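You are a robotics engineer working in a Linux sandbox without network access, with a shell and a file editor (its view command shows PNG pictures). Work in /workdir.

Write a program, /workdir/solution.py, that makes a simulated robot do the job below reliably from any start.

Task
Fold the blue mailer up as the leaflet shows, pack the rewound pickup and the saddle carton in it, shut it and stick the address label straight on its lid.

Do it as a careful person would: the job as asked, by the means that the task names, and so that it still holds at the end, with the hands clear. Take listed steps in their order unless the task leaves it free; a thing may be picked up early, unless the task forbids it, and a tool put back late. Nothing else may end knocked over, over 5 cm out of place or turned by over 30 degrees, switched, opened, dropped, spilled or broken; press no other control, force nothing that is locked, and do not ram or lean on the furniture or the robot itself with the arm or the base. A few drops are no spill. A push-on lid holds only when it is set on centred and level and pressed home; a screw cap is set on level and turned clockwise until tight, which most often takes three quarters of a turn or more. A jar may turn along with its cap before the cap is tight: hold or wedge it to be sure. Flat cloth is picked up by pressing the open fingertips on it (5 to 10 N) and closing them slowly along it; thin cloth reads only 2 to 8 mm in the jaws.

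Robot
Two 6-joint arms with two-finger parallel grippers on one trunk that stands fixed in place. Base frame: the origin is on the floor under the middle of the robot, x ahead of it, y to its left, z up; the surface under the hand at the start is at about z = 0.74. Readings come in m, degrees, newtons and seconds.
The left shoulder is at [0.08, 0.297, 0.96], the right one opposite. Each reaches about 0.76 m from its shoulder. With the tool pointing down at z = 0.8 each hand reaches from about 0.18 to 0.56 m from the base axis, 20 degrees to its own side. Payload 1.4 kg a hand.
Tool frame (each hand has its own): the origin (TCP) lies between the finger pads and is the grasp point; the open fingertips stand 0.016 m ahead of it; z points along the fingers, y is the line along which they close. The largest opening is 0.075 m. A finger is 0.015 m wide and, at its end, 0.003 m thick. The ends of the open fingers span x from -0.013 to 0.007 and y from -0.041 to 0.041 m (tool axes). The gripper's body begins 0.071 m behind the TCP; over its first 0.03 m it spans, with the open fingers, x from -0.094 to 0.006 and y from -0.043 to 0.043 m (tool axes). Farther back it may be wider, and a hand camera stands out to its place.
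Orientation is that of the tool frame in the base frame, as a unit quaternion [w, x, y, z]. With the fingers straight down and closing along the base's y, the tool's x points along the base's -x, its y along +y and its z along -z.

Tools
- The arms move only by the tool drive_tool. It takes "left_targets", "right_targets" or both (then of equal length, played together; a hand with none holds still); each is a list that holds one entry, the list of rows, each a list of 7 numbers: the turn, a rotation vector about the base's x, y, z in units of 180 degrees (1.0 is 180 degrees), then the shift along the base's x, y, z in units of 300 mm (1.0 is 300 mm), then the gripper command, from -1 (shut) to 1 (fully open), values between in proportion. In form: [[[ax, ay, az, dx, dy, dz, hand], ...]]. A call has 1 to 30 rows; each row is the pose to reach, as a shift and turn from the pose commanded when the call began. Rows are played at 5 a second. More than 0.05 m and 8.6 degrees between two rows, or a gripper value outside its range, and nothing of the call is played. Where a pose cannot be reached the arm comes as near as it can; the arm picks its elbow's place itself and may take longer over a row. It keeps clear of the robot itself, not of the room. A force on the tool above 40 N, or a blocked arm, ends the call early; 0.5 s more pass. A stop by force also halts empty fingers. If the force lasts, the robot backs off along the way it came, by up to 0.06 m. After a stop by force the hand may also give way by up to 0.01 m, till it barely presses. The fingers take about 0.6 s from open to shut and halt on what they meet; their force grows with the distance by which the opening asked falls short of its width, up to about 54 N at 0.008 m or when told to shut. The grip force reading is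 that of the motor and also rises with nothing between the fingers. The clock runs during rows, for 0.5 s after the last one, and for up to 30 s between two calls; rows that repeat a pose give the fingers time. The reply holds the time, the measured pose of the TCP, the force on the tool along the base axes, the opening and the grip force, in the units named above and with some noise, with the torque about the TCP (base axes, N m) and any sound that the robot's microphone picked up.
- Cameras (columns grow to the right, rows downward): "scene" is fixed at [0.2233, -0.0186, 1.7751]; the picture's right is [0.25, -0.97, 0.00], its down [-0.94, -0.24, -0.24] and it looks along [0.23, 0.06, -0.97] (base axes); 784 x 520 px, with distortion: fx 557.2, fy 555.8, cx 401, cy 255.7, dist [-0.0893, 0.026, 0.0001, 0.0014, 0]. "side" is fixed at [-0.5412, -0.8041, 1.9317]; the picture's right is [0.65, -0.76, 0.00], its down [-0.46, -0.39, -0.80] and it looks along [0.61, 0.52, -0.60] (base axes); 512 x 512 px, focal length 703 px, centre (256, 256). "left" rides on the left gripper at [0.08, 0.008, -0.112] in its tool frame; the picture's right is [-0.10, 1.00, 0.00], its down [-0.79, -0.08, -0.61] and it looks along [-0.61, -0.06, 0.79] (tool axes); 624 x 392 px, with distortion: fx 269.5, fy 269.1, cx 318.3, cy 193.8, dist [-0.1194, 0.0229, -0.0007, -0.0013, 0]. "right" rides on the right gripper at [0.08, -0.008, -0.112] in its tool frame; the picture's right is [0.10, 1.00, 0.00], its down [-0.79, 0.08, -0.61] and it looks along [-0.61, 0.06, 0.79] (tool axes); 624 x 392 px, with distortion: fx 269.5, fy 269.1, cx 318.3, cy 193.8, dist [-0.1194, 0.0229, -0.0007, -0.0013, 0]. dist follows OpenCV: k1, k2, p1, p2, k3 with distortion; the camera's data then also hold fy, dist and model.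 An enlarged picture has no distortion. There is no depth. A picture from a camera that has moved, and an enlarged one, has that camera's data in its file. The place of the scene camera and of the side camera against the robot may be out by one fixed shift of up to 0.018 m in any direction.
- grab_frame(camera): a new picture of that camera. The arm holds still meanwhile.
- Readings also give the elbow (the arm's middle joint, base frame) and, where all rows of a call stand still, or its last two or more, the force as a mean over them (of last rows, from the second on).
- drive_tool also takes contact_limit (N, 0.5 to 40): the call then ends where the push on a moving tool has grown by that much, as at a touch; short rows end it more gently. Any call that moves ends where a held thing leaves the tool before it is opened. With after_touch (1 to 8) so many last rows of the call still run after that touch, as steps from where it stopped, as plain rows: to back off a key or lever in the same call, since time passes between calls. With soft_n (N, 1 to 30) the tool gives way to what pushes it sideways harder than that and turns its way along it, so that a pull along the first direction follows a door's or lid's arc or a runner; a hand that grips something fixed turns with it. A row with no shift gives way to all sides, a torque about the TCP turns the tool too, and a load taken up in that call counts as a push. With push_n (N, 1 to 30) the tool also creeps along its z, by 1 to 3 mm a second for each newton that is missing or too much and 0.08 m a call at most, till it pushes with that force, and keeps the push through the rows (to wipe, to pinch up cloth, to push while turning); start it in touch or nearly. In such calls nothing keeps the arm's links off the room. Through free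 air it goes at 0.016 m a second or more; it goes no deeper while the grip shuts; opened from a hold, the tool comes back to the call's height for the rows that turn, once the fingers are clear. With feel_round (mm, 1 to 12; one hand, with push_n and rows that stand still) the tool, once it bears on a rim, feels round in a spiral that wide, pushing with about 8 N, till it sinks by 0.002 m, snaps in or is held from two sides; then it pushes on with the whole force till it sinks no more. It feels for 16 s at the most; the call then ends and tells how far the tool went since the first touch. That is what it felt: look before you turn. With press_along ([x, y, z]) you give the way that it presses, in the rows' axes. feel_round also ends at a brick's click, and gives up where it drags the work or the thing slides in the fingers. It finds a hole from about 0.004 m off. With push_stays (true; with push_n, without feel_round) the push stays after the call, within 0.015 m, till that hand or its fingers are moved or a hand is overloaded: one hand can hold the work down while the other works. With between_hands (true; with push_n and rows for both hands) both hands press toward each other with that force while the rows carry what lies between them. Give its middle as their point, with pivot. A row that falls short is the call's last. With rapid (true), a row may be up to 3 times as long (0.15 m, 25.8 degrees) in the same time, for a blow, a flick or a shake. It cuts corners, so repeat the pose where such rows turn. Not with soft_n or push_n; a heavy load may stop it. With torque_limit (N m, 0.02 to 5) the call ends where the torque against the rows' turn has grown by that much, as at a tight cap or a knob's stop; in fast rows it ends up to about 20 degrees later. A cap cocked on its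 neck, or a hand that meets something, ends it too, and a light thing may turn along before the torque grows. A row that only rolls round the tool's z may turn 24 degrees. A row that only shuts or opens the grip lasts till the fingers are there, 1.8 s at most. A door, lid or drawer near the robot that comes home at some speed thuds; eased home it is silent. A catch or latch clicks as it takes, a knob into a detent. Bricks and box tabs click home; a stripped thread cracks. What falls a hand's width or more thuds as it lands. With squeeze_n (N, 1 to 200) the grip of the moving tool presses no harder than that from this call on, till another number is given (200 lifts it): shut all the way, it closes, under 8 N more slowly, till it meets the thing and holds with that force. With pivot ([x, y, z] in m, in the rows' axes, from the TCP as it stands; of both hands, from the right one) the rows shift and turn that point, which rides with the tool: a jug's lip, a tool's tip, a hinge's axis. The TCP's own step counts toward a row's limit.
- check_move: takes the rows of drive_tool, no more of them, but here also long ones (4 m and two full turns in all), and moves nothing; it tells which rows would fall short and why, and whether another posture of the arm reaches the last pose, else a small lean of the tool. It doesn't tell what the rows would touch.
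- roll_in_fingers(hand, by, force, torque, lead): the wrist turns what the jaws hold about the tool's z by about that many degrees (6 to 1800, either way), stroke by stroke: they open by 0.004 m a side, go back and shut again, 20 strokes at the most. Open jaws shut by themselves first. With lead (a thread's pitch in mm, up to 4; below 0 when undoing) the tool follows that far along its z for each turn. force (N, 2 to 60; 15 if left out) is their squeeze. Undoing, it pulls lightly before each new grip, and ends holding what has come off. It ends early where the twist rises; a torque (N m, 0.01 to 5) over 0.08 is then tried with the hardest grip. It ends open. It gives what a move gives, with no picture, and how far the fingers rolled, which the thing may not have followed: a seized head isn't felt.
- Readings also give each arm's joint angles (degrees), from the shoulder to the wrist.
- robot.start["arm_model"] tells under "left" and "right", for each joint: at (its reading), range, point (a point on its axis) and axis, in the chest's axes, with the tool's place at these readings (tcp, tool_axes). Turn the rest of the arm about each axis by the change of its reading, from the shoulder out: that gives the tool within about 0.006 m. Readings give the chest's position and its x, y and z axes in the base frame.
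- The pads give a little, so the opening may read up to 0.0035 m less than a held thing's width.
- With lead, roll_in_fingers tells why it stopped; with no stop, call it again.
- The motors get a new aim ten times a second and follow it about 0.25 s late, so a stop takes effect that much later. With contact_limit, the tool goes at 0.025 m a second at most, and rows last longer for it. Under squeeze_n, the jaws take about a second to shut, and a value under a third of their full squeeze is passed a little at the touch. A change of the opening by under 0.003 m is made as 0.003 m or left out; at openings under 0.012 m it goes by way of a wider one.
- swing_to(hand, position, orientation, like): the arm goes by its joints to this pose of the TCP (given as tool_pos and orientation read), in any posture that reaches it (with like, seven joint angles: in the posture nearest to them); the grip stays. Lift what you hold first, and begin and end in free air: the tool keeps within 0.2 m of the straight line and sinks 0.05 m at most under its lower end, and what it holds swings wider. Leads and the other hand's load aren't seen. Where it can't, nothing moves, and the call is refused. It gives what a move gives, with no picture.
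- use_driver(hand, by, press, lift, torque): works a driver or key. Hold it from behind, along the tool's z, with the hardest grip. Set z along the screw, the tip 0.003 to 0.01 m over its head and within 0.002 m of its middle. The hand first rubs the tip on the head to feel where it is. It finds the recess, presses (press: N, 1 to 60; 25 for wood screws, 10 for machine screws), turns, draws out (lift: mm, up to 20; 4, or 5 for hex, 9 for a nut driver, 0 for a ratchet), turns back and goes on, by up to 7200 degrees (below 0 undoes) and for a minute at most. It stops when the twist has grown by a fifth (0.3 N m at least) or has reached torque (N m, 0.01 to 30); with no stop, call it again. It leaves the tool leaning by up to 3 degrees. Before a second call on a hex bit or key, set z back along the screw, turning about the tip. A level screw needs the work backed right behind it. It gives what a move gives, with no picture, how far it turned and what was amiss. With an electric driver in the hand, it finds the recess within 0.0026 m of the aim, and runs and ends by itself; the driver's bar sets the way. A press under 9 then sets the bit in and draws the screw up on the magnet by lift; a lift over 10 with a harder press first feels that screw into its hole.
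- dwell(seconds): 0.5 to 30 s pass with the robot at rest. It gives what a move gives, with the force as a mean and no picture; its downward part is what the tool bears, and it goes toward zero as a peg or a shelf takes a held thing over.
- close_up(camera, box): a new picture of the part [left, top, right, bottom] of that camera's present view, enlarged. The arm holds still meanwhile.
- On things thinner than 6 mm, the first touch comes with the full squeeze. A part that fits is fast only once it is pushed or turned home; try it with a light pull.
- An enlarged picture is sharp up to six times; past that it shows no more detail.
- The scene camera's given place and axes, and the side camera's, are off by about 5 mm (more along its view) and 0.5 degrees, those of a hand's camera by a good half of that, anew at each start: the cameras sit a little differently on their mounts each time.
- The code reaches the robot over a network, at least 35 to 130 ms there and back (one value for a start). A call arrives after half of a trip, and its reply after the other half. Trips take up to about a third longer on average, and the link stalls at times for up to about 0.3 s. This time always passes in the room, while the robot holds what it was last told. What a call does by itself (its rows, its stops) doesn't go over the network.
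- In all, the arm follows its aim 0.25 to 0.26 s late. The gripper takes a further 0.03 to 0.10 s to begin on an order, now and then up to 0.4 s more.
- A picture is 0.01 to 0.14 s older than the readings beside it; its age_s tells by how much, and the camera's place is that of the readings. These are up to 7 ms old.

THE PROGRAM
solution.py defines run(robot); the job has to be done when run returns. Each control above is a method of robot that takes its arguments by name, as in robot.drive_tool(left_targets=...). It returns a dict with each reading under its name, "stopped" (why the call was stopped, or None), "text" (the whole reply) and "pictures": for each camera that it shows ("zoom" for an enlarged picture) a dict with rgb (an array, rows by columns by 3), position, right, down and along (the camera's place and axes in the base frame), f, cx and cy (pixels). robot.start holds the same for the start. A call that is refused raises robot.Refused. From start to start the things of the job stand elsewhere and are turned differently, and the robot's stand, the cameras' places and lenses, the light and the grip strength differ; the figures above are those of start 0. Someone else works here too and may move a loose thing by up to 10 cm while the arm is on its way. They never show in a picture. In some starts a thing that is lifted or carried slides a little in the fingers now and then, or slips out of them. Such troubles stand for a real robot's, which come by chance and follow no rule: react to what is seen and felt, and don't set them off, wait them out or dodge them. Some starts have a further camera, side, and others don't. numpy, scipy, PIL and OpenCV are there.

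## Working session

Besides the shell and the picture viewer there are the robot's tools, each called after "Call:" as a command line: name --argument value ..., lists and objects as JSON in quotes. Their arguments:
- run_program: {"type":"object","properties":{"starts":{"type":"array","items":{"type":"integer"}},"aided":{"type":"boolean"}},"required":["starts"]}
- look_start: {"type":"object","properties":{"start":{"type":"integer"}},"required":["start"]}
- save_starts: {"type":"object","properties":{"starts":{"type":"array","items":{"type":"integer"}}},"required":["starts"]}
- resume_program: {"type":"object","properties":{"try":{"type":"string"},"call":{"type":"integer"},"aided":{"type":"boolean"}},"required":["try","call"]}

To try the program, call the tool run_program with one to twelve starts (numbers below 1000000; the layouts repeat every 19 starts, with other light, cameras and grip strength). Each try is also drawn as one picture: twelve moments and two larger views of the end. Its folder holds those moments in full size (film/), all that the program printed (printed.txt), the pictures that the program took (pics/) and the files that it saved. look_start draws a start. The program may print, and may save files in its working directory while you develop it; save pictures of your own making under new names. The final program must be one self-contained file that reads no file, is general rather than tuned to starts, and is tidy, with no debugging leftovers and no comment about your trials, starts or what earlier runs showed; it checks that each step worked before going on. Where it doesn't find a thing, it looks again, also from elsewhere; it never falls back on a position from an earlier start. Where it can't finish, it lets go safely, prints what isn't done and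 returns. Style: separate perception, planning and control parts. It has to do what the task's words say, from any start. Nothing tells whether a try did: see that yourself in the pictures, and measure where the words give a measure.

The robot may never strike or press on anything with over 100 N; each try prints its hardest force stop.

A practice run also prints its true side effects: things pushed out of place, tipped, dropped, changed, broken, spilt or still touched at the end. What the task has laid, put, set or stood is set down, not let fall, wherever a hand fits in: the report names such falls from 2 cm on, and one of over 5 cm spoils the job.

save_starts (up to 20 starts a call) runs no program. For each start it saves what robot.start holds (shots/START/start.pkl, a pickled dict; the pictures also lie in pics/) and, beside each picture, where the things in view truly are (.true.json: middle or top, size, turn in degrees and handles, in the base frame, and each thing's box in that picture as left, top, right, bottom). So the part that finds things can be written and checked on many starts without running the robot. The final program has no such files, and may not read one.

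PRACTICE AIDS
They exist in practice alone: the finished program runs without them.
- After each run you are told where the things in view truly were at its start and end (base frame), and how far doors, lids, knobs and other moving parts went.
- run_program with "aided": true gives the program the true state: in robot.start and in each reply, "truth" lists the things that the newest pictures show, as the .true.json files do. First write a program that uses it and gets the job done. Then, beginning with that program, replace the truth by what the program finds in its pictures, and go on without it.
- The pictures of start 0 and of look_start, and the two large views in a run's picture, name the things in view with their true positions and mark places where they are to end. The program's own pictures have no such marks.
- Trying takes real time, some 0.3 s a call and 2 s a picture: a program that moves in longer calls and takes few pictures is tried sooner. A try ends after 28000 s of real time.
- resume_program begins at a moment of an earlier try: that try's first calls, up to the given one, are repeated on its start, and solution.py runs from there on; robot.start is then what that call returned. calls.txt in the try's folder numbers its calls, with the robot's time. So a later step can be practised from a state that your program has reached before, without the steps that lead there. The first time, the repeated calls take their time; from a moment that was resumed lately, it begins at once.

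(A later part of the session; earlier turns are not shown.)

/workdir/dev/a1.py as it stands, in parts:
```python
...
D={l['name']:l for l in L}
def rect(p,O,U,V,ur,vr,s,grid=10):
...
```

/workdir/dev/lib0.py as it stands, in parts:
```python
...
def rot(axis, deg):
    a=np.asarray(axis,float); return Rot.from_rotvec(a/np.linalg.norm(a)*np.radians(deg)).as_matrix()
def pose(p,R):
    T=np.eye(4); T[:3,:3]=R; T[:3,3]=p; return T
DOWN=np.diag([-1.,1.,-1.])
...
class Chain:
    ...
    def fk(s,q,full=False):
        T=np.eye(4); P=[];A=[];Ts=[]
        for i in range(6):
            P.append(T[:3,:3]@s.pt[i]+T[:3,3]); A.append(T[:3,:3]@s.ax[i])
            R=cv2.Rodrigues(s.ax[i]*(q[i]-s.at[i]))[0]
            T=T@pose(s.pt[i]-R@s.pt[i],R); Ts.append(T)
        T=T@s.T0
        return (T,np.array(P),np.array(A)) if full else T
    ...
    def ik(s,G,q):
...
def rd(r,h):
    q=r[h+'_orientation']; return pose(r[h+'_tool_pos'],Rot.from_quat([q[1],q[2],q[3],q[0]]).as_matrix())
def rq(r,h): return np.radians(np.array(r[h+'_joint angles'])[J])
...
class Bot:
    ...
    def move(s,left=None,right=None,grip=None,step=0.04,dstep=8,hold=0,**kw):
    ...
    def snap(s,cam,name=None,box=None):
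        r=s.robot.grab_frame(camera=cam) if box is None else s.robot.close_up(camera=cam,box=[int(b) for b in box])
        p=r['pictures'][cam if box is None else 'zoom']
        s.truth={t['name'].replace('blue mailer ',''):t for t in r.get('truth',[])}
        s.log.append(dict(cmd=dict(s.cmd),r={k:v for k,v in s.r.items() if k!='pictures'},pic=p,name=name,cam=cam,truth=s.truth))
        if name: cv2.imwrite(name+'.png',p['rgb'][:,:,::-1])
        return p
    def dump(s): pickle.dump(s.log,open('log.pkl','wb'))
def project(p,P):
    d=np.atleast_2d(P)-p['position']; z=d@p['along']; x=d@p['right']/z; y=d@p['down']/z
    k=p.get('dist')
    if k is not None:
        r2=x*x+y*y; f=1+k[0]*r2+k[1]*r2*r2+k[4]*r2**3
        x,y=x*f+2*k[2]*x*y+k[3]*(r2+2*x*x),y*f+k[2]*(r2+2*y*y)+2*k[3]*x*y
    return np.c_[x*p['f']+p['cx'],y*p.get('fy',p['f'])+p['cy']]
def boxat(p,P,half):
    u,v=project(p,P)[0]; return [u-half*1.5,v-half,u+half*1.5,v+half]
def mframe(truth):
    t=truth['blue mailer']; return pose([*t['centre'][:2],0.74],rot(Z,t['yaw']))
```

View /workdir/dev/v.png

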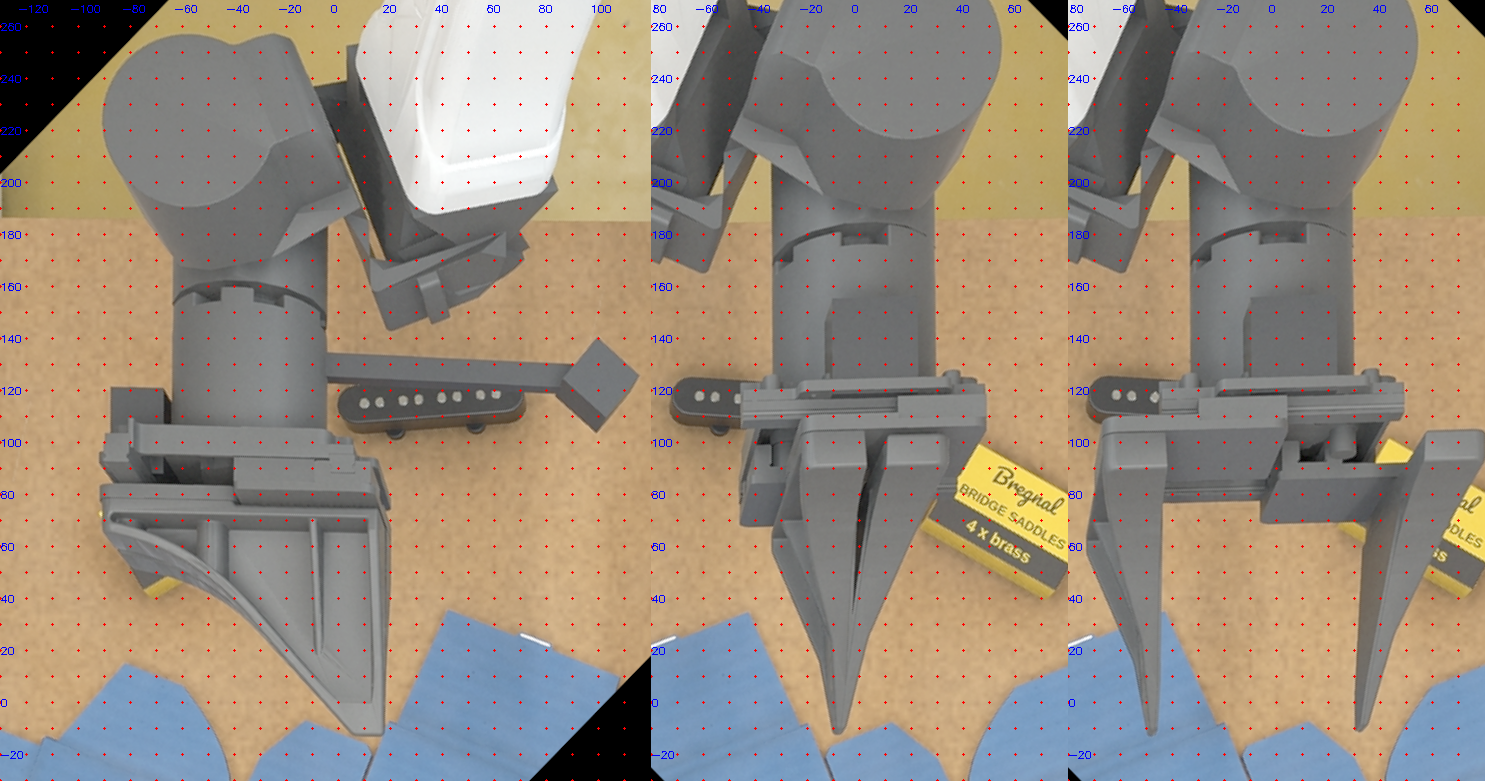

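```bash
cd /workdir; cat > dev/a2.py <<'EOF'
import sys; sys.path.insert(0,'/workdir/dev')
from a1 import *
M=mframe(D['m0']['truth'])
print(D['m0']['truth']['blue mailer'])
s=4
im=rect(D['m0']['pic'],M[:3,3]+[0,0,0.0026],M[:3,0],M[:3,1],(-230,230),(-130,280),s,0)
for i in range(1,7):
    r=rect(D[f'm{i}']['pic'],M[:3,3]+[0,0,0.0026],M[:3,0],M[:3,1],(-230,230),(-130,280),s,0)
    ok=cv2.erode((r.sum(2)>0).astype(np.uint8),np.ones((9,9)))>0
    im[ok]=r[ok]
cv2.imwrite('dev/blank.png',im)
f=im.astype(float); m=((f[...,0]-f[...,2])>15).astype(np.uint8)
cs,hi=cv2.findContours(m,cv2.RETR_CCOMP,cv2.CHAIN_APPROX_NONE)
for c in sorted(cs,key=cv2.contourArea)[::-1][:5]:
    a=cv2.approxPolyDP(c,1.6,True)[:,0]
    print(cv2.contourArea(c)/16,[(round(float(x/s-230),1),round(float(280-y/s),1)) for x,y in a])
cv2.imwrite('dev/v.png',cv2.resize(im,None,fx=0.7,fy=0.7,interpolation=cv2.INTER_AREA))
EOF
python3 dev/a2.py
```

```text
{'name': 'blue mailer', 'centre': [0.386, -0.112, 0.741], 'size': [0.166, 0.103, 0.003], 'yaw': -69.0, 'tilt': 0, 'foot_top_z': [0.74, 0.743]}
99578.03125 [(48.2, 261.2), (40.5, 262.8), (-52.5, 262.2), (-60.8, 260.5), (-68.0, 255.8), (-73.0, 248.2), (-74.5, 240.2), (-74.2, 210.5), (-74.8, 210.0), (-78.5, 209.8), (-79.8, 208.8), (-79.8, 203.0), (-81.5, 201.8), (-128.2, 184.8), (-128.2, 154.0), (-122.8, 144.8), (-111.0, 129.2), (-102.5, 121.0), (-93.8, 115.0), (-87.0, 112.2), (-80.0, 111.2), (-78.8, 109.5), (-79.5, 108.5), (-85.5, 108.5), (-87.8, 105.5), (-109.2, 104.0), (-133.8, 89.5), (-133.8, 56.2), (-129.8, 52.0), (-87.2, 52.5), (-86.5, 51.8), (-86.5, 50.2), (-89.5, 49.0), (-95.0, 50.5), (-149.0, 49.5), (-149.0, 46.2), (-149.5, 45.8), (-211.8, 42.2), (-211.5, 6.5), (-214.5, 3.8), (-214.5, -12.0), (-211.5, -14.5), (-211.0, -50.5), (-148.8, -53.2), (-147.8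, -57.5), (-94.2, -57.2), (-89.2, -55.8), (-86.0, -56.8), (-85.5, -58.2), (-86.5, -59.2), (-129.0, -59.5), (-133.0, -63.8), (-132.8, -92.8), (-132.2, -96.5), (-106.8, -111.0), (-86.8, -112.2), (-83.2, -114.5), (-15.2, -114.0), (-14.2, -113.2), (-13.0, -108.5), (-9.2, -104.5), (-2.5, -102.8), (2.5, -104.2), (6.5, -108.2), (7.5, -112.2), (9.2, -113.8), (77.2, -113.0), (80.2, -111.0), (99.8, -109.5), (121.5, -97.2), (125.5, -94.0), (125.8, -62.0), (122.0, -57.8), (79.0, -58.0), (78.2, -57.2), (78.2, -56.0), (79.2, -55.2), (82.0, -54.5), (86.2, -55.8), (140.0, -55.5), (140.8, -55.0), (140.8, -51.8), (141.5, -51.0), (198.8, -48.0), (202.2, -47.5), (203.0, -46.8), (203.5, -42.5), (203.2, -11.5), (206.2, -9.0), (206.0, 7.0), (203.0, 10.0), (202.5, 45.2), (140.5, 47.8), (139.5, 52.0), (86.8, 52.0), (81.0, 50.2), (77.5, 51.2), (77.5, 53.2), (78.2, 53.8), (120.5, 54.0), (124.8, 58.5), (124.0, 89.8), (122.2, 92.5), (99.2, 105.5), (78.2, 106.8), (77.0, 107.5), (77.0, 108.5), (75.8, 109.8), (69.2, 109.8), (68.8, 110.8), (69.5, 112.2), (76.0, 113.2), (84.0, 116.5), (91.8, 122.0), (101.2, 131.5), (110.2, 143.5), (117.2, 155.0), (117.0, 186.2), (70.8, 202.5), (68.5, 203.8), (68.2, 209.5), (66.8, 210.8), (63.2, 210.8), (62.5, 211.5), (62.2, 241.5), (60.8, 248.8), (56.2, 255.8)]
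2787.78125 [(127.0, 280.0), (121.2, 264.2), (121.0, 262.5), (121.8, 261.5), (126.0, 259.0), (128.2, 258.8), (139.0, 253.2), (147.5, 249.8), (153.5, 246.8), (154.0, 245.8), (184.5, 231.2), (217.0, 214.5), (220.5, 213.5), (221.8, 214.8), (229.8, 229.2), (229.8, 280.0), (211.5, 280.0), (224.2, 273.8), (224.8, 271.8), (204.2, 229.8), (202.8, 228.2), (177.5, 240.2), (167.5, 245.8), (167.8, 248.0), (182.2, 280.0)]
113.53125 [(-83.5, 8.0), (-80.5, 8.0), (-79.8, 7.2), (-79.5, -13.8), (-80.5, -14.5), (-83.8, -14.5), (-84.5, -14.0), (-84.8, 7.2)]
112.90625 [(71.8, 9.0), (75.8, 9.0), (76.2, 8.5), (76.5, -12.5), (75.8, -13.2), (72.0, -13.2), (71.5, -12.8), (71.2, 8.2)]
22.40625 [(-213.5, 3.8), (-212.8, 3.0), (-212.8, -11.5), (-213.2, -12.0), (-214.0, -11.5), (-214.2, 3.2)]
```

View /workdir/dev/v.png

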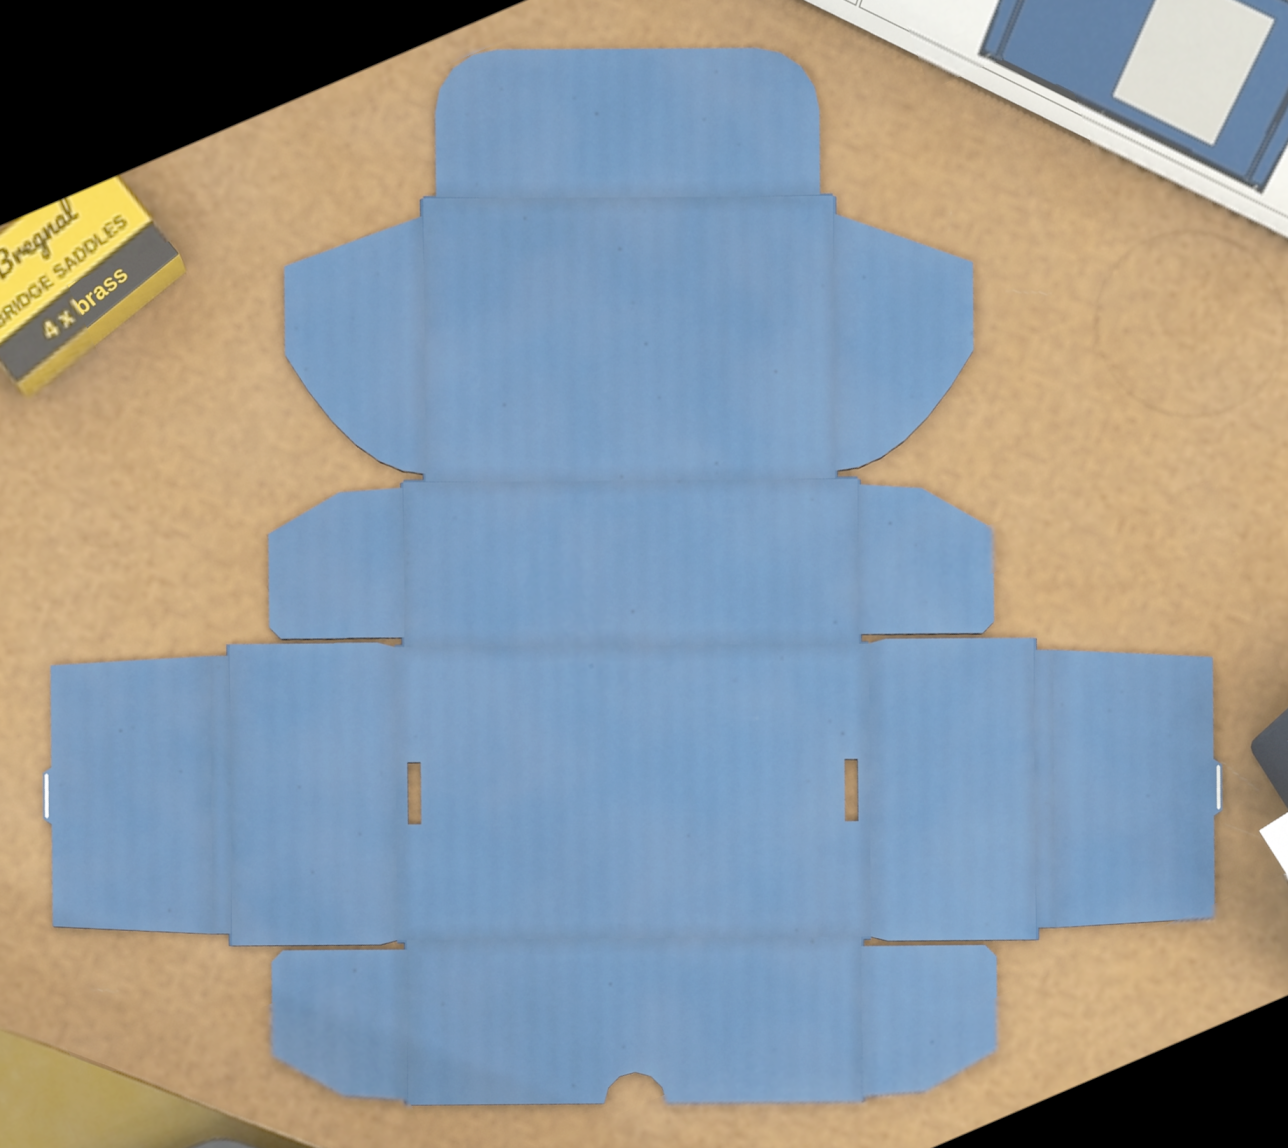

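```bash
cd /workdir; cat > dev/lib1.py <<'EOF'
def _arc(cx,cy,r,a0,a1,n): return [(cx+r*np.cos(a),cy+r*np.sin(a)) for a in np.radians(np.linspace(a0,a1,n))]
HALF=_arc(0,-109.6,11,90,0,5)+[(80,-109.6),(80.5,-107.3),(102,-106),(127.5,-92),(127.5,-59),(123.5,-55),(123.5,-52.9),(141.8,-52.9),(141.8,-48.7),(204.3,-45.8),
 (204.3,45.8),(141.8,48.7),(141.8,52.9),(123.5,52.9),(123.5,55),(127.5,59),(127.5,92),(102,106),(80.5,107.3),(79,113.5),(86,116.5),(94.5,122.3),(103,130.5),(113,143.5),(121,155),(121,185.5),(73,202.5),(73,210.3),(67.3,210.3)]+_arc(46.3,240.3,21,0,90,6)
OUTLINE=np.array(HALF+[(-x,y) for x,y in HALF[:0:-1]])/1000
def samples(poly,step):
    P=[];N=[]
    for a,b in zip(poly,np.roll(poly,-1,0)):
        l=np.linalg.norm(b-a)
        if l<0.005: continue
        n=max(1,int((l-0.004)/step)); t=(b-a)/l
        for s in (np.linspace(0.003,l-0.003,n) if n>1 else [l/2]): P.append(a+t*s); N.append([t[1],-t[0]])
    return np.array(P),np.array(N)
def blueness(rgb):
    f=cv2.GaussianBlur(rgb.astype(np.float32),(0,0),0.8)+6
    return (f[...,2]-f[...,0])/(f[...,2]+f[...,0])
def campose(p): return pose(p['position'],np.c_[p['right'],p['down'],p['along']])
def withpose(p,C): return dict(p,position=C[:3,3],right=C[:3,0],down=C[:3,1],along=C[:3,2])
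def se3(x): return pose(x[:3],cv2.Rodrigues(np.array(x[3:6],float))[0])
def tf(T,P): return np.asarray(P)@T[:3,:3].T+T[:3,3]
def bil(im,uv):
    return cv2.remap(im,uv[...,0].astype(np.float32),uv[...,1].astype(np.float32),cv2.INTER_LINEAR,borderMode=cv2.BORDER_CONSTANT,borderValue=np.nan)
from scipy.optimize import least_squares
def fit_cam(p,M,sched=(40,25,14,8,4,3),C0=None):
    """camera pose from the flat blank at pose M"""
    B=blueness(p['rgb']); P,N=samples(OUTLINE,0.005)
    P3=tf(M,np.c_[P,np.full(len(P),0.0026)]); Q3=tf(M,np.c_[P+N*0.001,np.full(len(P),0.0026)])
    C0=campose(p) if C0 is None else C0; x=np.zeros(6); h,w=B.shape
    N3=(Q3-P3)*1000
    for R in sched:
        C=C0@se3(x); q=withpose(p,C); d=(P3-C[:3,3])@C[:3,:3]
        ok=(d[:,2]>0.02)&(np.hypot(d[:,0],d[:,1])<1.6*d[:,2])
        S=P3.copy(); S[((C[:3,3]-P3)*N3).sum(1)>0,2]-=0.0026
        a=project(q,S); n=project(q,S+N3*0.001)-a; T3=np.cross(N3,Z); t=project(q,S+T3*0.001)-a; t/=np.linalg.norm(t,axis=1)[:,None]
        nn=np.c_[t[:,1],-t[:,0]]; n=nn*np.sign((nn*n).sum(1))[:,None]
        s=np.arange(-R-3,R+3.1,0.5); v=bil(B,a[:,None]+n[:,None]*s[None,:,None])
        g=v[:,4:-8]-v[:,8:-4]; good=(v[:,:-12]>0.12)&(v[:,12:]<-0.12)
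        g=np.where(good&np.isfinite(g),g,0); k=g.argmax(1); ok&=g.max(1)>0.1
        kk=np.clip(k[:,None]+np.arange(-3,4),0,g.shape[1]-1); ww=np.take_along_axis(g,kk,1)**2+1e-9
        e=a+n*((s[6:-6][kk]*ww).sum(1)/ww.sum(1))[:,None]
        def f(x): return np.r_[((project(withpose(p,C0@se3(x)),S[ok])-e[ok])*n[ok]).sum(1),x[:3]/0.02,x[3:]/0.1]
        x=least_squares(f,x,loss='soft_l1',f_scale=max(0.5,R/10),x_scale=[.01]*3+[.03]*3).x
    r=f(x)[:-6]
    return C0@se3(x),int(ok.sum()),float(np.sqrt(np.mean(np.minimum(r*r,4)))),(S[ok],e[ok],n[ok])
EOF
cat > dev/e2.py <<'EOF'
def run(robot):
    b=Bot(robot); ch={h:Chain(robot.start['arm_model'][h]) for h in H}
    park={'left':pose([0.25,0.45,1.0],DOWN),'right':pose([0.25,-0.48,1.0],DOWN)}
    b.move(**park,grip={'left':-1,'right':-1})
    p=b.snap('scene','s0'); M=mframe(b.truth)
    b.snap('scene','s1',boxat(p,(M@[0,0.05,0,1])[:3],130))
    rng=np.random.default_rng(1)
    for h in H:
        n=0; sg=1 if h=='left' else -1
        while n<30:
            c=tf(M,[rng.uniform(-.08,.08),rng.uniform(-.03,.1),0]); c[2]=rng.uniform(0.82,0.92)
            az=np.degrees(np.arctan2(c[1]-0.3*sg,c[0]-0.06))
            R=rot(Z,az)@rot(Y,rng.uniform(-25,35))@rot(X,rng.uniform(-40,40))@rot(Z,rng.uniform(-100,100))@DOWN
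            T=pose(c,R); q,e=ch[h].ik(T,rq(b.r,h))
            if e>1e-3 or (np.abs(q-ch[h].lim.T).min()<0.1): continue
            if min(tf(T,[[.1,0,-.11],[-.094,.04,-.07],[-.094,-.04,-.07],[0,0,-.2]])[:,0])<0.17: continue
            if tf(T,[[.1,0,-.11]])[0,2]<0.86: continue
            q0=ch[h].ik(b.cmd[h],rq(b.r,h))[0]
            W=[ch[h].fk(q0+(q-q0)*t) for t in np.linspace(0,1,9)[1:]]
            if min(w[2,3] for w in W)<0.81 and n: continue
            b.move(**{h:W},hold=2); b.snap(h); n+=1
            if n%5==0: b.snap('scene',None,boxat(p,tf(rd(b.r,h),[0,0,0]),60))
        q0=rq(b.r,h); T=b.cmd[h].copy(); T[2,3]=1.0; b.move(**{h:[T,park[h]]})
    b.dump()
EOF
cat dev/lib0.py dev/lib1.py dev/e2.py > solution.py
```

```text
(no output)
```

Call:
run_program --starts '[6,15,9]' --aided true

```text
start 6: the program crashed; ended at 177 s after 114 calls; force stops 0; side effects: none; picture: runs/004_start6/film.png
truly, at the start (base frame, m): blue mailer middle [0.386, -0.112, 0.741], turned -69.0 degrees; rewound pickup middle [0.363, 0.195, 0.748], turned -5.0 degrees; blue mailer inside top [0.39, -0.11, 0.743], turned -69.0 degrees; saddle carton middle [0.483, 0.137, 0.748], turned -30.0 degrees; address label middle [0.448, -0.36, 0.815], turned -127.0 degrees; blue mailer left inner wall middle [0.323, 0.053, 0.741], turned to -0.0 degrees (shut 90.0, open 0.0); blue mailer right front ear middle [0.349, -0.236, 0.741], turned to -0.0 degrees (shut 90.0, open 0.0); blue mailer left wall top middle [0.334, 0.023, 0.741], turned to -0.0 degrees (shut 90.0, open 0.0); blue mailer left outer wall middle [0.346, -0.007, 0.741], turned to -0.0 degrees (shut 90.0, open 0.0); blue mailer front wall middle [0.311, -0.141, 0.741], turned to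 0.0 degrees (shut 90.0, open 0.0); blue mailer right outer wall middle [0.426, -0.217, 0.741], turned to -0.0 degrees (shut 90.0, open 0.0); blue mailer right wall top middle [0.438, -0.247, 0.741], turned to -0.0 degrees (shut 90.0, open 0.0); blue mailer left back ear middle [0.423, 0.012, 0.741], turned to 0.0 degrees (shut 90.0, open 0.0); blue mailer left front ear middle [0.276, -0.045, 0.741], turned to -0.0 degrees (shut 90.0, open 0.0); blue mailer right inner wall middle [0.449, -0.277, 0.741], turned to -0.0 degrees (shut 90.0, open 0.0); blue mailer right back ear middle [0.497, -0.179, 0.741], turned to 0.0 degrees (shut 90.0, open 0.0)
truly, at the end (base frame, m): blue mailer middle [0.386, -0.108, 0.741], turned -68.0 degrees; rewound pickup middle [0.363, 0.195, 0.748], turned -5.0 degrees; blue mailer inside top [0.39, -0.107, 0.743], turned -68.0 degrees; saddle carton middle [0.483, 0.137, 0.748], turned -30.0 degrees; address label middle [0.47, -0.341, 0.815], turned -120.0 degrees; label feeder middle [0.507, -0.363, 0.777], turned -120.0 degrees; machine head middle [0.409, -0.541, 0.763], turned -86.0 degrees; blue mailer right inner wall middle [0.451, -0.272, 0.742], turned to -0.0 degrees (shut 90.0, open 0.0); blue mailer back wall middle [0.461, -0.079, 0.742], turned to 0.0 degrees (shut 90.0, open 0.0); blue mailer right front ear middle [0.35, -0.233, 0.742], turned to 0.0 degrees (shut 90.0, open 0.0); blue mailer right wall top middle [0.44, -0.243, 0.742], turned to -0.0 degrees (shut 90.0, open 0.0); blue mailer right back ear middle [0.497, -0.174, 0.742], turned to 0.0 degrees (shut 90.0, open 0.0); blue mailer right outer wall middle [0.428, -0.213, 0.742], turned to 0.0 degrees (shut 90.0, open 0.0); blue mailer left back ear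 middle [0.422, 0.016, 0.742], turned to 0.0 degrees (shut 90.0, open 0.0); blue mailer front wall middle [0.312, -0.138, 0.741], turned to 0.0 degrees (shut 90.0, open 0.0); blue mailer lid middle [0.534, -0.049, 0.741], turned to -0.0 degrees (shut 90.0, open 0.0)
truly, parts that move: blue mailer left inner wall turns from 90 (shut) to 0 (open) degrees: -0 at the start, -0 to -0 on the way, -0 at the end; blue mailer right front ear turns from 90 (shut) to 0 (open) degrees: -0 at the start, -0 to -0 on the way, 0 at the end; blue mailer left wall top turns from 90 (shut) to 0 (open) degrees: -0 at the start, -0 to -0 on the way, -0 at the end; blue mailer left outer wall turns from 90 (shut) to 0 (open) degrees: -0 at the start, -0 to -0 on the way, 0 at the end; blue mailer front wall turns from 90 (shut) to 0 (open) degrees: 0 at the start, 0 to 0 on the way, 0 at the end; blue mailer right outer wall turns from 90 (shut) to 0 (open) degrees: -0 at the start, -0 to -0 on the way, 0 at the end; blue mailer right wall top turns from 90 (shut) to 0 (open) degrees: -0 at the start, -0 to -0 on the way, -0 at the end; blue mailer left back ear turns from 90 (shut) to 0 (open) degrees: 0 at the start, 0 to 0 on the way, 0 at the end
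hed as far as the arm can: row 10 (row 10: the arm would meet the other arm; short by 0.012 m and 2.0 degrees)']
  !! None ['right hand out of reach, approached as far as the arm can: row 7 (row 7: the arm would meet the other arm; short by 0.008 m and 9.0 degrees)']
  !! None ['right hand out of reach, approached as far as the arm can: row 7 (row 7: the arm would meet the other arm; short by 0.014 m and 6.0 degrees)']
  !! None ['right hand out of reach, approached as far as the arm can: row 3 (row 3: the arm would meet the other arm; short by 0.004 m and 7.0 degrees)']
  !! None ['right hand out of reach, approached as far as the arm can: row 5 (row 5: joint 6 at its end (1 is at the shoulder); short by 0.004 m and 5.0 degrees)']
  !! None ['right hand out of reach, approached as far as the arm can: row 18 (row 18: joint 4 at its end (1 is at the shoulder); short by 0.004 m and 5.0 degrees)']
  !! None ['right hand out of reach, approached as far as the arm can: row 23 (row 23: joint 6 at its end (1 is at the shoulder); short by 0.005 m and 4.0 degrees)']
  !! None ['right hand out of reach, approached as far as the arm can: row 14 (row 14: joint 4 at its end (1 is at the shoulder); short by 0.004 m and 2.0 degrees)']
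  !! None ['right hand out of reach, approached as far as the arm can: row 1 (row 1: joint 4 at its end (1 is at the shoulder); short by 0.002 m and 4.0 degrees)']
  !! None ['right hand out of reach, approached as far as the arm can: row 11 (row 11: joint 6 at its end (1 is at the shoulder); short by 0.007 m and 7.0 degrees)']
Traceback (most recent call last):
  File "solution.py", line 156, in run
    if n%5==0: b.snap('scene',None,boxat(p,tf(rd(b.r,h),[0,0,0]),60))
               ~~~~~~^^^^^^^^^^^^^^^^^^^^^^^^^^^^^^^^^^^^^^^^^^^^^^^^
  File "solution.py", line 74, in snap
    r=s.robot.grab_frame(camera=cam) if box is None else s.robot.close_up(camera=cam,box=[int(b) for b in box])
                                                         ~~~~~~~~~~~~~~~~^^^^^^^^^^^^^^^^^^^^^^^^^^^^^^^^^^^^^^
Refused: 533 is not a number from 0 to 520

start 15: the simulator could not run this start; take another

start 9: the program ran to its end; ended at 236 s after 137 calls; force stops 0; side effects: none; picture: runs/004_start9/film.png
truly, at the start (base frame, m): blue mailer middle [0.307, 0.011, 0.741], turned -108.0 degrees; rewound pickup middle [0.335, 0.272, 0.748], turned 177.0 degrees; blue mailer inside top [0.311, 0.01, 0.743], turned -108.0 degrees; saddle carton middle [0.468, 0.183, 0.748], turned 98.0 degrees; address label middle [0.476, -0.243, 0.815], turned -107.0 degrees; blue mailer left wall top middle [0.351, 0.149, 0.741], turned to -0.0 degrees (shut 90.0, open 0.0); blue mailer left inner wall middle [0.36, 0.179, 0.741], turned to -0.0 degrees (shut 90.0, open 0.0); blue mailer right back ear middle [0.351, -0.11, 0.741], turned to 0.0 degrees (shut 90.0, open 0.0); blue mailer right outer wall middle [0.273, -0.096, 0.741], turned to -0.0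 degrees (shut 90.0, open 0.0); blue mailer left outer wall middle [0.341, 0.118, 0.741], turned to -0.0 degrees (shut 90.0, open 0.0); blue mailer right wall top middle [0.263, -0.127, 0.741], turned to -0.0 degrees (shut 90.0, open 0.0); blue mailer right inner wall middle [0.253, -0.157, 0.741], turned to -0.0 degrees (shut 90.0, open 0.0); blue mailer left back ear middle [0.413, 0.085, 0.741], turned to 0.0 degrees (shut 90.0, open 0.0); blue mailer back wall middle [0.384, -0.013, 0.741], turned to -0.0 degrees (shut 90.0, open 0.0); blue mailer left front ear middle [0.263, 0.133, 0.741], turned to -0.0 degrees (shut 90.0, open 0.0); blue mailer right lid wing middle [0.431, -0.126, 0.741], turned to 0.0 degrees (shut 90.0, open 0.0)
truly, at the end (base frame, m): blue mailer middle [0.307, 0.011, 0.741], turned -108.0 degrees; rewound pickup middle [0.335, 0.272, 0.748], turned 177.0 degrees; blue mailer inside top [0.311, 0.01, 0.743], turned -108.0 degrees; saddle carton middle [0.468, 0.183, 0.748], turned 98.0 degrees; address label middle [0.476, -0.243, 0.815], turned -107.0 degrees; blue mailer back wall middle [0.384, -0.013, 0.741], turned to -0.0 degrees (shut 90.0, open 0.0); blue mailer left back ear middle [0.413, 0.085, 0.741], turned to 0.0 degrees (shut 90.0, open 0.0); blue mailer lid middle [0.459, -0.037, 0.741], turned to -0.0 degrees (shut 90.0, open 0.0); blue mailer right back ear middle [0.351, -0.11, 0.741], turned to 0.0 degrees (shut 90.0, open 0.0); blue mailer left outer wall middle [0.341, 0.118, 0.741], turned to -0.0 degrees (shut 90.0, open 0.0); blue mailer right outer wall middle [0.273, -0.096, 0.741], turned to -0.0 degrees (shut 90.0, open 0.0); blue mailer left lid wing middle [0.487, 0.051, 0.741], turned to 0.0 degrees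 (shut 90.0, open 0.0); blue mailer front wall middle [0.231, 0.035, 0.741], turned to 0.0 degrees (shut 90.0, open 0.0); blue mailer right lid wing middle [0.431, -0.126, 0.741], turned to 0.0 degrees (shut 90.0, open 0.0); blue mailer left wall top middle [0.351, 0.149, 0.741], turned to -0.0 degrees (shut 90.0, open 0.0); blue mailer right wall top middle [0.263, -0.127, 0.741], turned to -0.0 degrees (shut 90.0, open 0.0)
truly, parts that move: blue mailer left wall top turns from 90 (shut) to 0 (open) degrees: -0 at the start, -0 to -0 on the way, -0 at the end; blue mailer left inner wall turns from 90 (shut) to 0 (open) degrees: -0 at the start, -0 to -0 on the way, -0 at the end; blue mailer right back ear turns from 90 (shut) to 0 (open) degrees: 0 at the start, 0 to 0 on the way, 0 at the end; blue mailer right outer wall turns from 90 (shut) to 0 (open) degrees: -0 at the start, -0 to -0 on the way, -0 at the end; blue mailer left outer wall turns from 90 (shut) to 0 (open) degrees: -0 at the start, -0 to -0 on the way, -0 at the end; blue mailer right wall top turns from 90 (shut) to 0 (open) degrees: -0 at the start, -0 to -0 on the way, -0 at the end; blue mailer right inner wall turns from 90 (shut) to 0 (open) degrees: -0 at the start, -0 to -0 on the way, -0 at the end; blue mailer left back ear turns from 90 (shut) to 0 (open) degrees: 0 at the start, 0 to 0 on the way, 0 at the end
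  !! None ['right hand out of reach, approached as far as the arm can: row 2 (row 2: joint 4 at its end (1 is at the shoulder); short by 0.005 m and 0.0 degrees)']
```

```bash
cd /workdir; ls -la --time-style=full-iso runs/ runs/004_start15 runs/004_start9 runs/004_start6| head -50; ls runs/004_start15/pics | tail -3; tail -5 runs/004_start15/printed.txt; tail -3 runs/004_start15/calls.txt; head -c 1500 runs/004_start6/printed.txt; ps aux | head -20
```

```text
runs/:
total 28
drwxr-xr-x 7 agent agent 4096 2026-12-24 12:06:31.514723050 +0000 .
drwxr-xr-x 7 agent agent 4096 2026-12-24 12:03:37.854730469 +0000 ..
drwxr-xr-x 4 agent agent 4096 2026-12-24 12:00:23.098738789 +0000 002_start12
drwxr-xr-x 4 agent agent 4096 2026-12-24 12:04:11.254729042 +0000 003_start6
drwxr-xr-x 4 agent agent 4096 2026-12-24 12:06:32.626723002 +0000 004_start15
drwxr-xr-x 4 agent agent 4096 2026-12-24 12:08:19.478718437 +0000 004_start6
drwxr-xr-x 4 agent agent 4096 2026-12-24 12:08:34.034717815 +0000 004_start9

runs/004_start15:
total 1248
drwxr-xr-x 4 agent agent   4096 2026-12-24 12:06:32.626723002 +0000 .
drwxr-xr-x 7 agent agent   4096 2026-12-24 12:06:31.514723050 +0000 ..
drwxr-xr-x 2 agent agent   4096 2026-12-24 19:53:09.557526944 +0000 .link
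drwxr-xr-x 2 agent agent   4096 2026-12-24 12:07:54.417787823 +0000 pics
-rw-r--r-- 1 agent agent    803 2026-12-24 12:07:54.085923961 +0000 printed.txt
-rw-r--r-- 1 agent agent 649688 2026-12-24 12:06:31.910723033 +0000 s0.png
-rw-r--r-- 1 agent agent 593296 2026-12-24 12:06:32.638723002 +0000 s1.png
-rw-r--r-- 1 agent agent   9277 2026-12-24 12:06:29.195266276 +0000 solution.py

runs/004_start6:
total 2832
drwxr-xr-x 4 agent agent    4096 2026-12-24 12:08:19.478718437 +0000 .
drwxr-xr-x 7 agent agent    4096 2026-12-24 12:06:31.514723050 +0000 ..
-rw-r--r-- 1 agent agent    2408 1970-01-01 00:00:00.000000000 +0000 calls.txt
drwxr-xr-x 2 agent agent    4096 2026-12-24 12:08:19.466718438 +0000 film
-rw-r--r-- 1 agent agent 1677168 1970-01-01 00:00:00.000000000 +0000 film.png
drwxr-xr-x 2 agent agent    4096 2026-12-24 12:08:14.824212603 +0000 pics
-rw-r--r-- 1 agent agent    2712 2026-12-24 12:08:14.850859193 +0000 printed.txt
-rw-r--r-- 1 agent agent  604664 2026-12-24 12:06:33.935785733 +0000 s0.png
-rw-r--r-- 1 agent agent  576999 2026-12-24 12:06:34.854722907 +0000 s1.png
-rw-r--r-- 1 agent agent    9277 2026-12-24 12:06:31.518740269 +0000 solution.py

runs/004_start9:
total 63100
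drwxr-xr-x 4 agent agent     4096 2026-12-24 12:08:34.034717815 +0000 .
drwxr-xr-x 7 agent agent     4096 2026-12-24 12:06:31.514723050 +0000 ..
-rw-r--r-- 1 agent agent     2955 1970-01-01 00:00:00.000000000 +0000 calls.txt
drwxr-xr-x 2 agent agent     4096 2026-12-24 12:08:34.022717816 +0000 film
-rw-r--r-- 1 agent agent  1629064 1970-01-01 00:00:00.000000000 +0000 film.png
-rw-r--r-- 1 agent agent 61815329 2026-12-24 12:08:28.394718056 +0000 log.pkl
drwxr-xr-x 2 agent agent     4096 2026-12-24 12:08:28.044287196 +0000 pics
-rw-r--r-- 1 agent agent      164 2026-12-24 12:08:28.341270018 +0000 printed.txt
-rw-r--r-- 1 agent agent   578548 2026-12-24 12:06:32.322723015 +0000 s0.png
-rw-r--r-- 1 agent agent   543547 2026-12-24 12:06:33.150722980 +0000 s1.png
-rw-r--r-- 1 agent agent     9277 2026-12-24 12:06:29.681809358 +0000 solution.py
100_zoom.png
102_right.json
102_right.png
  !! None ['left hand out of reach, approached as far as the arm can: row 4 (row 4: joint 4 at its end (1 is at the shoulder); short by 0.029 m and 0.0 degrees)']
  !! None ['right hand out of reach, approached as far as the arm can: row 1 (row 1: the arm would meet the other arm; short by 0.015 m and 6.0 degrees)']
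  !! None ['right hand out of reach, approached as far as the arm can: row 17 (row 17: joint 6 at its end (1 is at the shoulder); short by 0.009 m and 7.0 degrees)']
  !! None ['right hand out of reach, approached as far as the arm can: row 1 (row 1: joint 6 at its end (1 is at the shoulder); short by 0.016 m and 6.0 degrees)']
  !! None ['right hand out of reach, approached as far as the arm can: row 2 (row 2: the arm would meet the other arm; short by 0.001 m and 3.0 degrees)']
  !! None ["left hand out of reach, approached as far as the arm can: row 3 (row 3: the arm can't take that pose from this posture; short by 0.021 m and 0.0 degrees)"]
  !! None ['right hand out of reach, approached as far as the arm can: row 10 (row 10: the arm would meet the other arm; short by 0.012 m and 2.0 degrees)']
  !! None ['right hand out of reach, approached as far as the arm can: row 7 (row 7: the arm would meet the other arm; short by 0.008 m and 9.0 degrees)']
  !! None ['right hand out of reach, approached as far as the arm can: row 7 (row 7: the arm would meet the other arm; short by 0.014 m and 6.0 degrees)']
  !! None ['right hand out of reach, approached as far as the arm can: row 3 (row 3: the arm would meet the other arm; short by 0.004 m and 7.0 degrees)']
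  !! None ['right hand out of reach, approached as far as the arm can: row 5 (row 5: joint 6 at its end (1 is at the shoulder); short by 0.004 m and 5.0 degrees)']
  !! None ['right hand out of reach, approached as far as the arm can: row 18 (row 18: joint 4 at its end (1 is at the shoulder); short by 0.004 m and 5.0 degrees)']
  !! None ['right hand out of reach, approached as far as the arm can: row 23 (row 23: joint 6 at its end (1 is at the shoulder); short by 0.005 m and 4.0 degrees)']
  !! None ['right hand out of reach, approached as far as the arm can: row 14 (row 14: joint 4 at its end (1 is at the shoulder); short by 0.004 m and 2.0 degrees)']
  !! None ['right hand out of reach, approached USER       PID %CPU %MEM    VSZ   RSS TTY      STAT START   TIME COMMAND
root         1  0.1  0.3  64716 12768 ?        S<Ll 11:56   0:51 /process_api --firecracker-init --addr 0.0.0.0:2024 --max-ws-buffer-size 32768 --block-local-connections --log-vsock-port 5002 --control-vsock-port 5001 --listen-vsock-port 2024 --tcp-readiness-only --auth-required
root         2  0.0  0.0      0     0 ?        S    11:56   0:00 [kthreadd]
root         3  0.0  0.0      0     0 ?        S    11:56   0:00 [pool_workqueue_release]
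root         4  0.0  0.0      0     0 ?        I<   11:56   0:00 [kworker/R-rcu_gp]
root         5  0.0  0.0      0     0 ?        I<   11:56   0:00 [kworker/R-sync_wq]
root         6  0.0  0.0      0     0 ?        I<   11:56   0:00 [kworker/R-kvfree_rcu_reclaim]
root         7  0.0  0.0      0     0 ?        I<   11:56   0:00 [kworker/R-slub_flushwq]
root         8  0.0  0.0      0     0 ?        I<   11:56   0:00 [kworker/R-netns]
root        10  0.0  0.0      0     0 ?        I<   11:56   0:00 [kworker/0:0H-kblockd]
root        11  0.0  0.0      0     0 ?        I    11:56   0:01 [kworker/0:1-mm_percpu_wq]
root        13  0.0  0.0      0     0 ?        I<   11:56   0:00 [kworker/R-mm_percpu_wq]
root        14  0.0  0.0      0     0 ?        S    11:56   0:00 [ksoftirqd/0]
root        15  0.0  0.0      0     0 ?        I    11:56   0:00 [rcu_preempt]
root        16  0.0  0.0      0     0 ?        S    11:56   0:00 [rcu_exp_par_gp_kthread_worker/0]
root        17  0.0  0.0      0     0 ?        S    11:56   0:00 [rcu_exp_gp_kthread_worker]
root        18  0.0  0.0      0     0 ?        S    11:56   0:00 [migration/0]
root        19  0.0  0.0      0     0 ?        I<   11:56   0:00 [kworker/R-vmap_drain]
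root        20  0.0  0.0      0     0 ?        I<   11:56   0:00 [kworker/R-vmap_drain_helpers]
root        21  0.0  0.0      0     0 ?        S    11:56   0:00 [cpuhp/0]tail: cannot open 'runs/004_start15/calls.txt' for reading: No such file or directory
```

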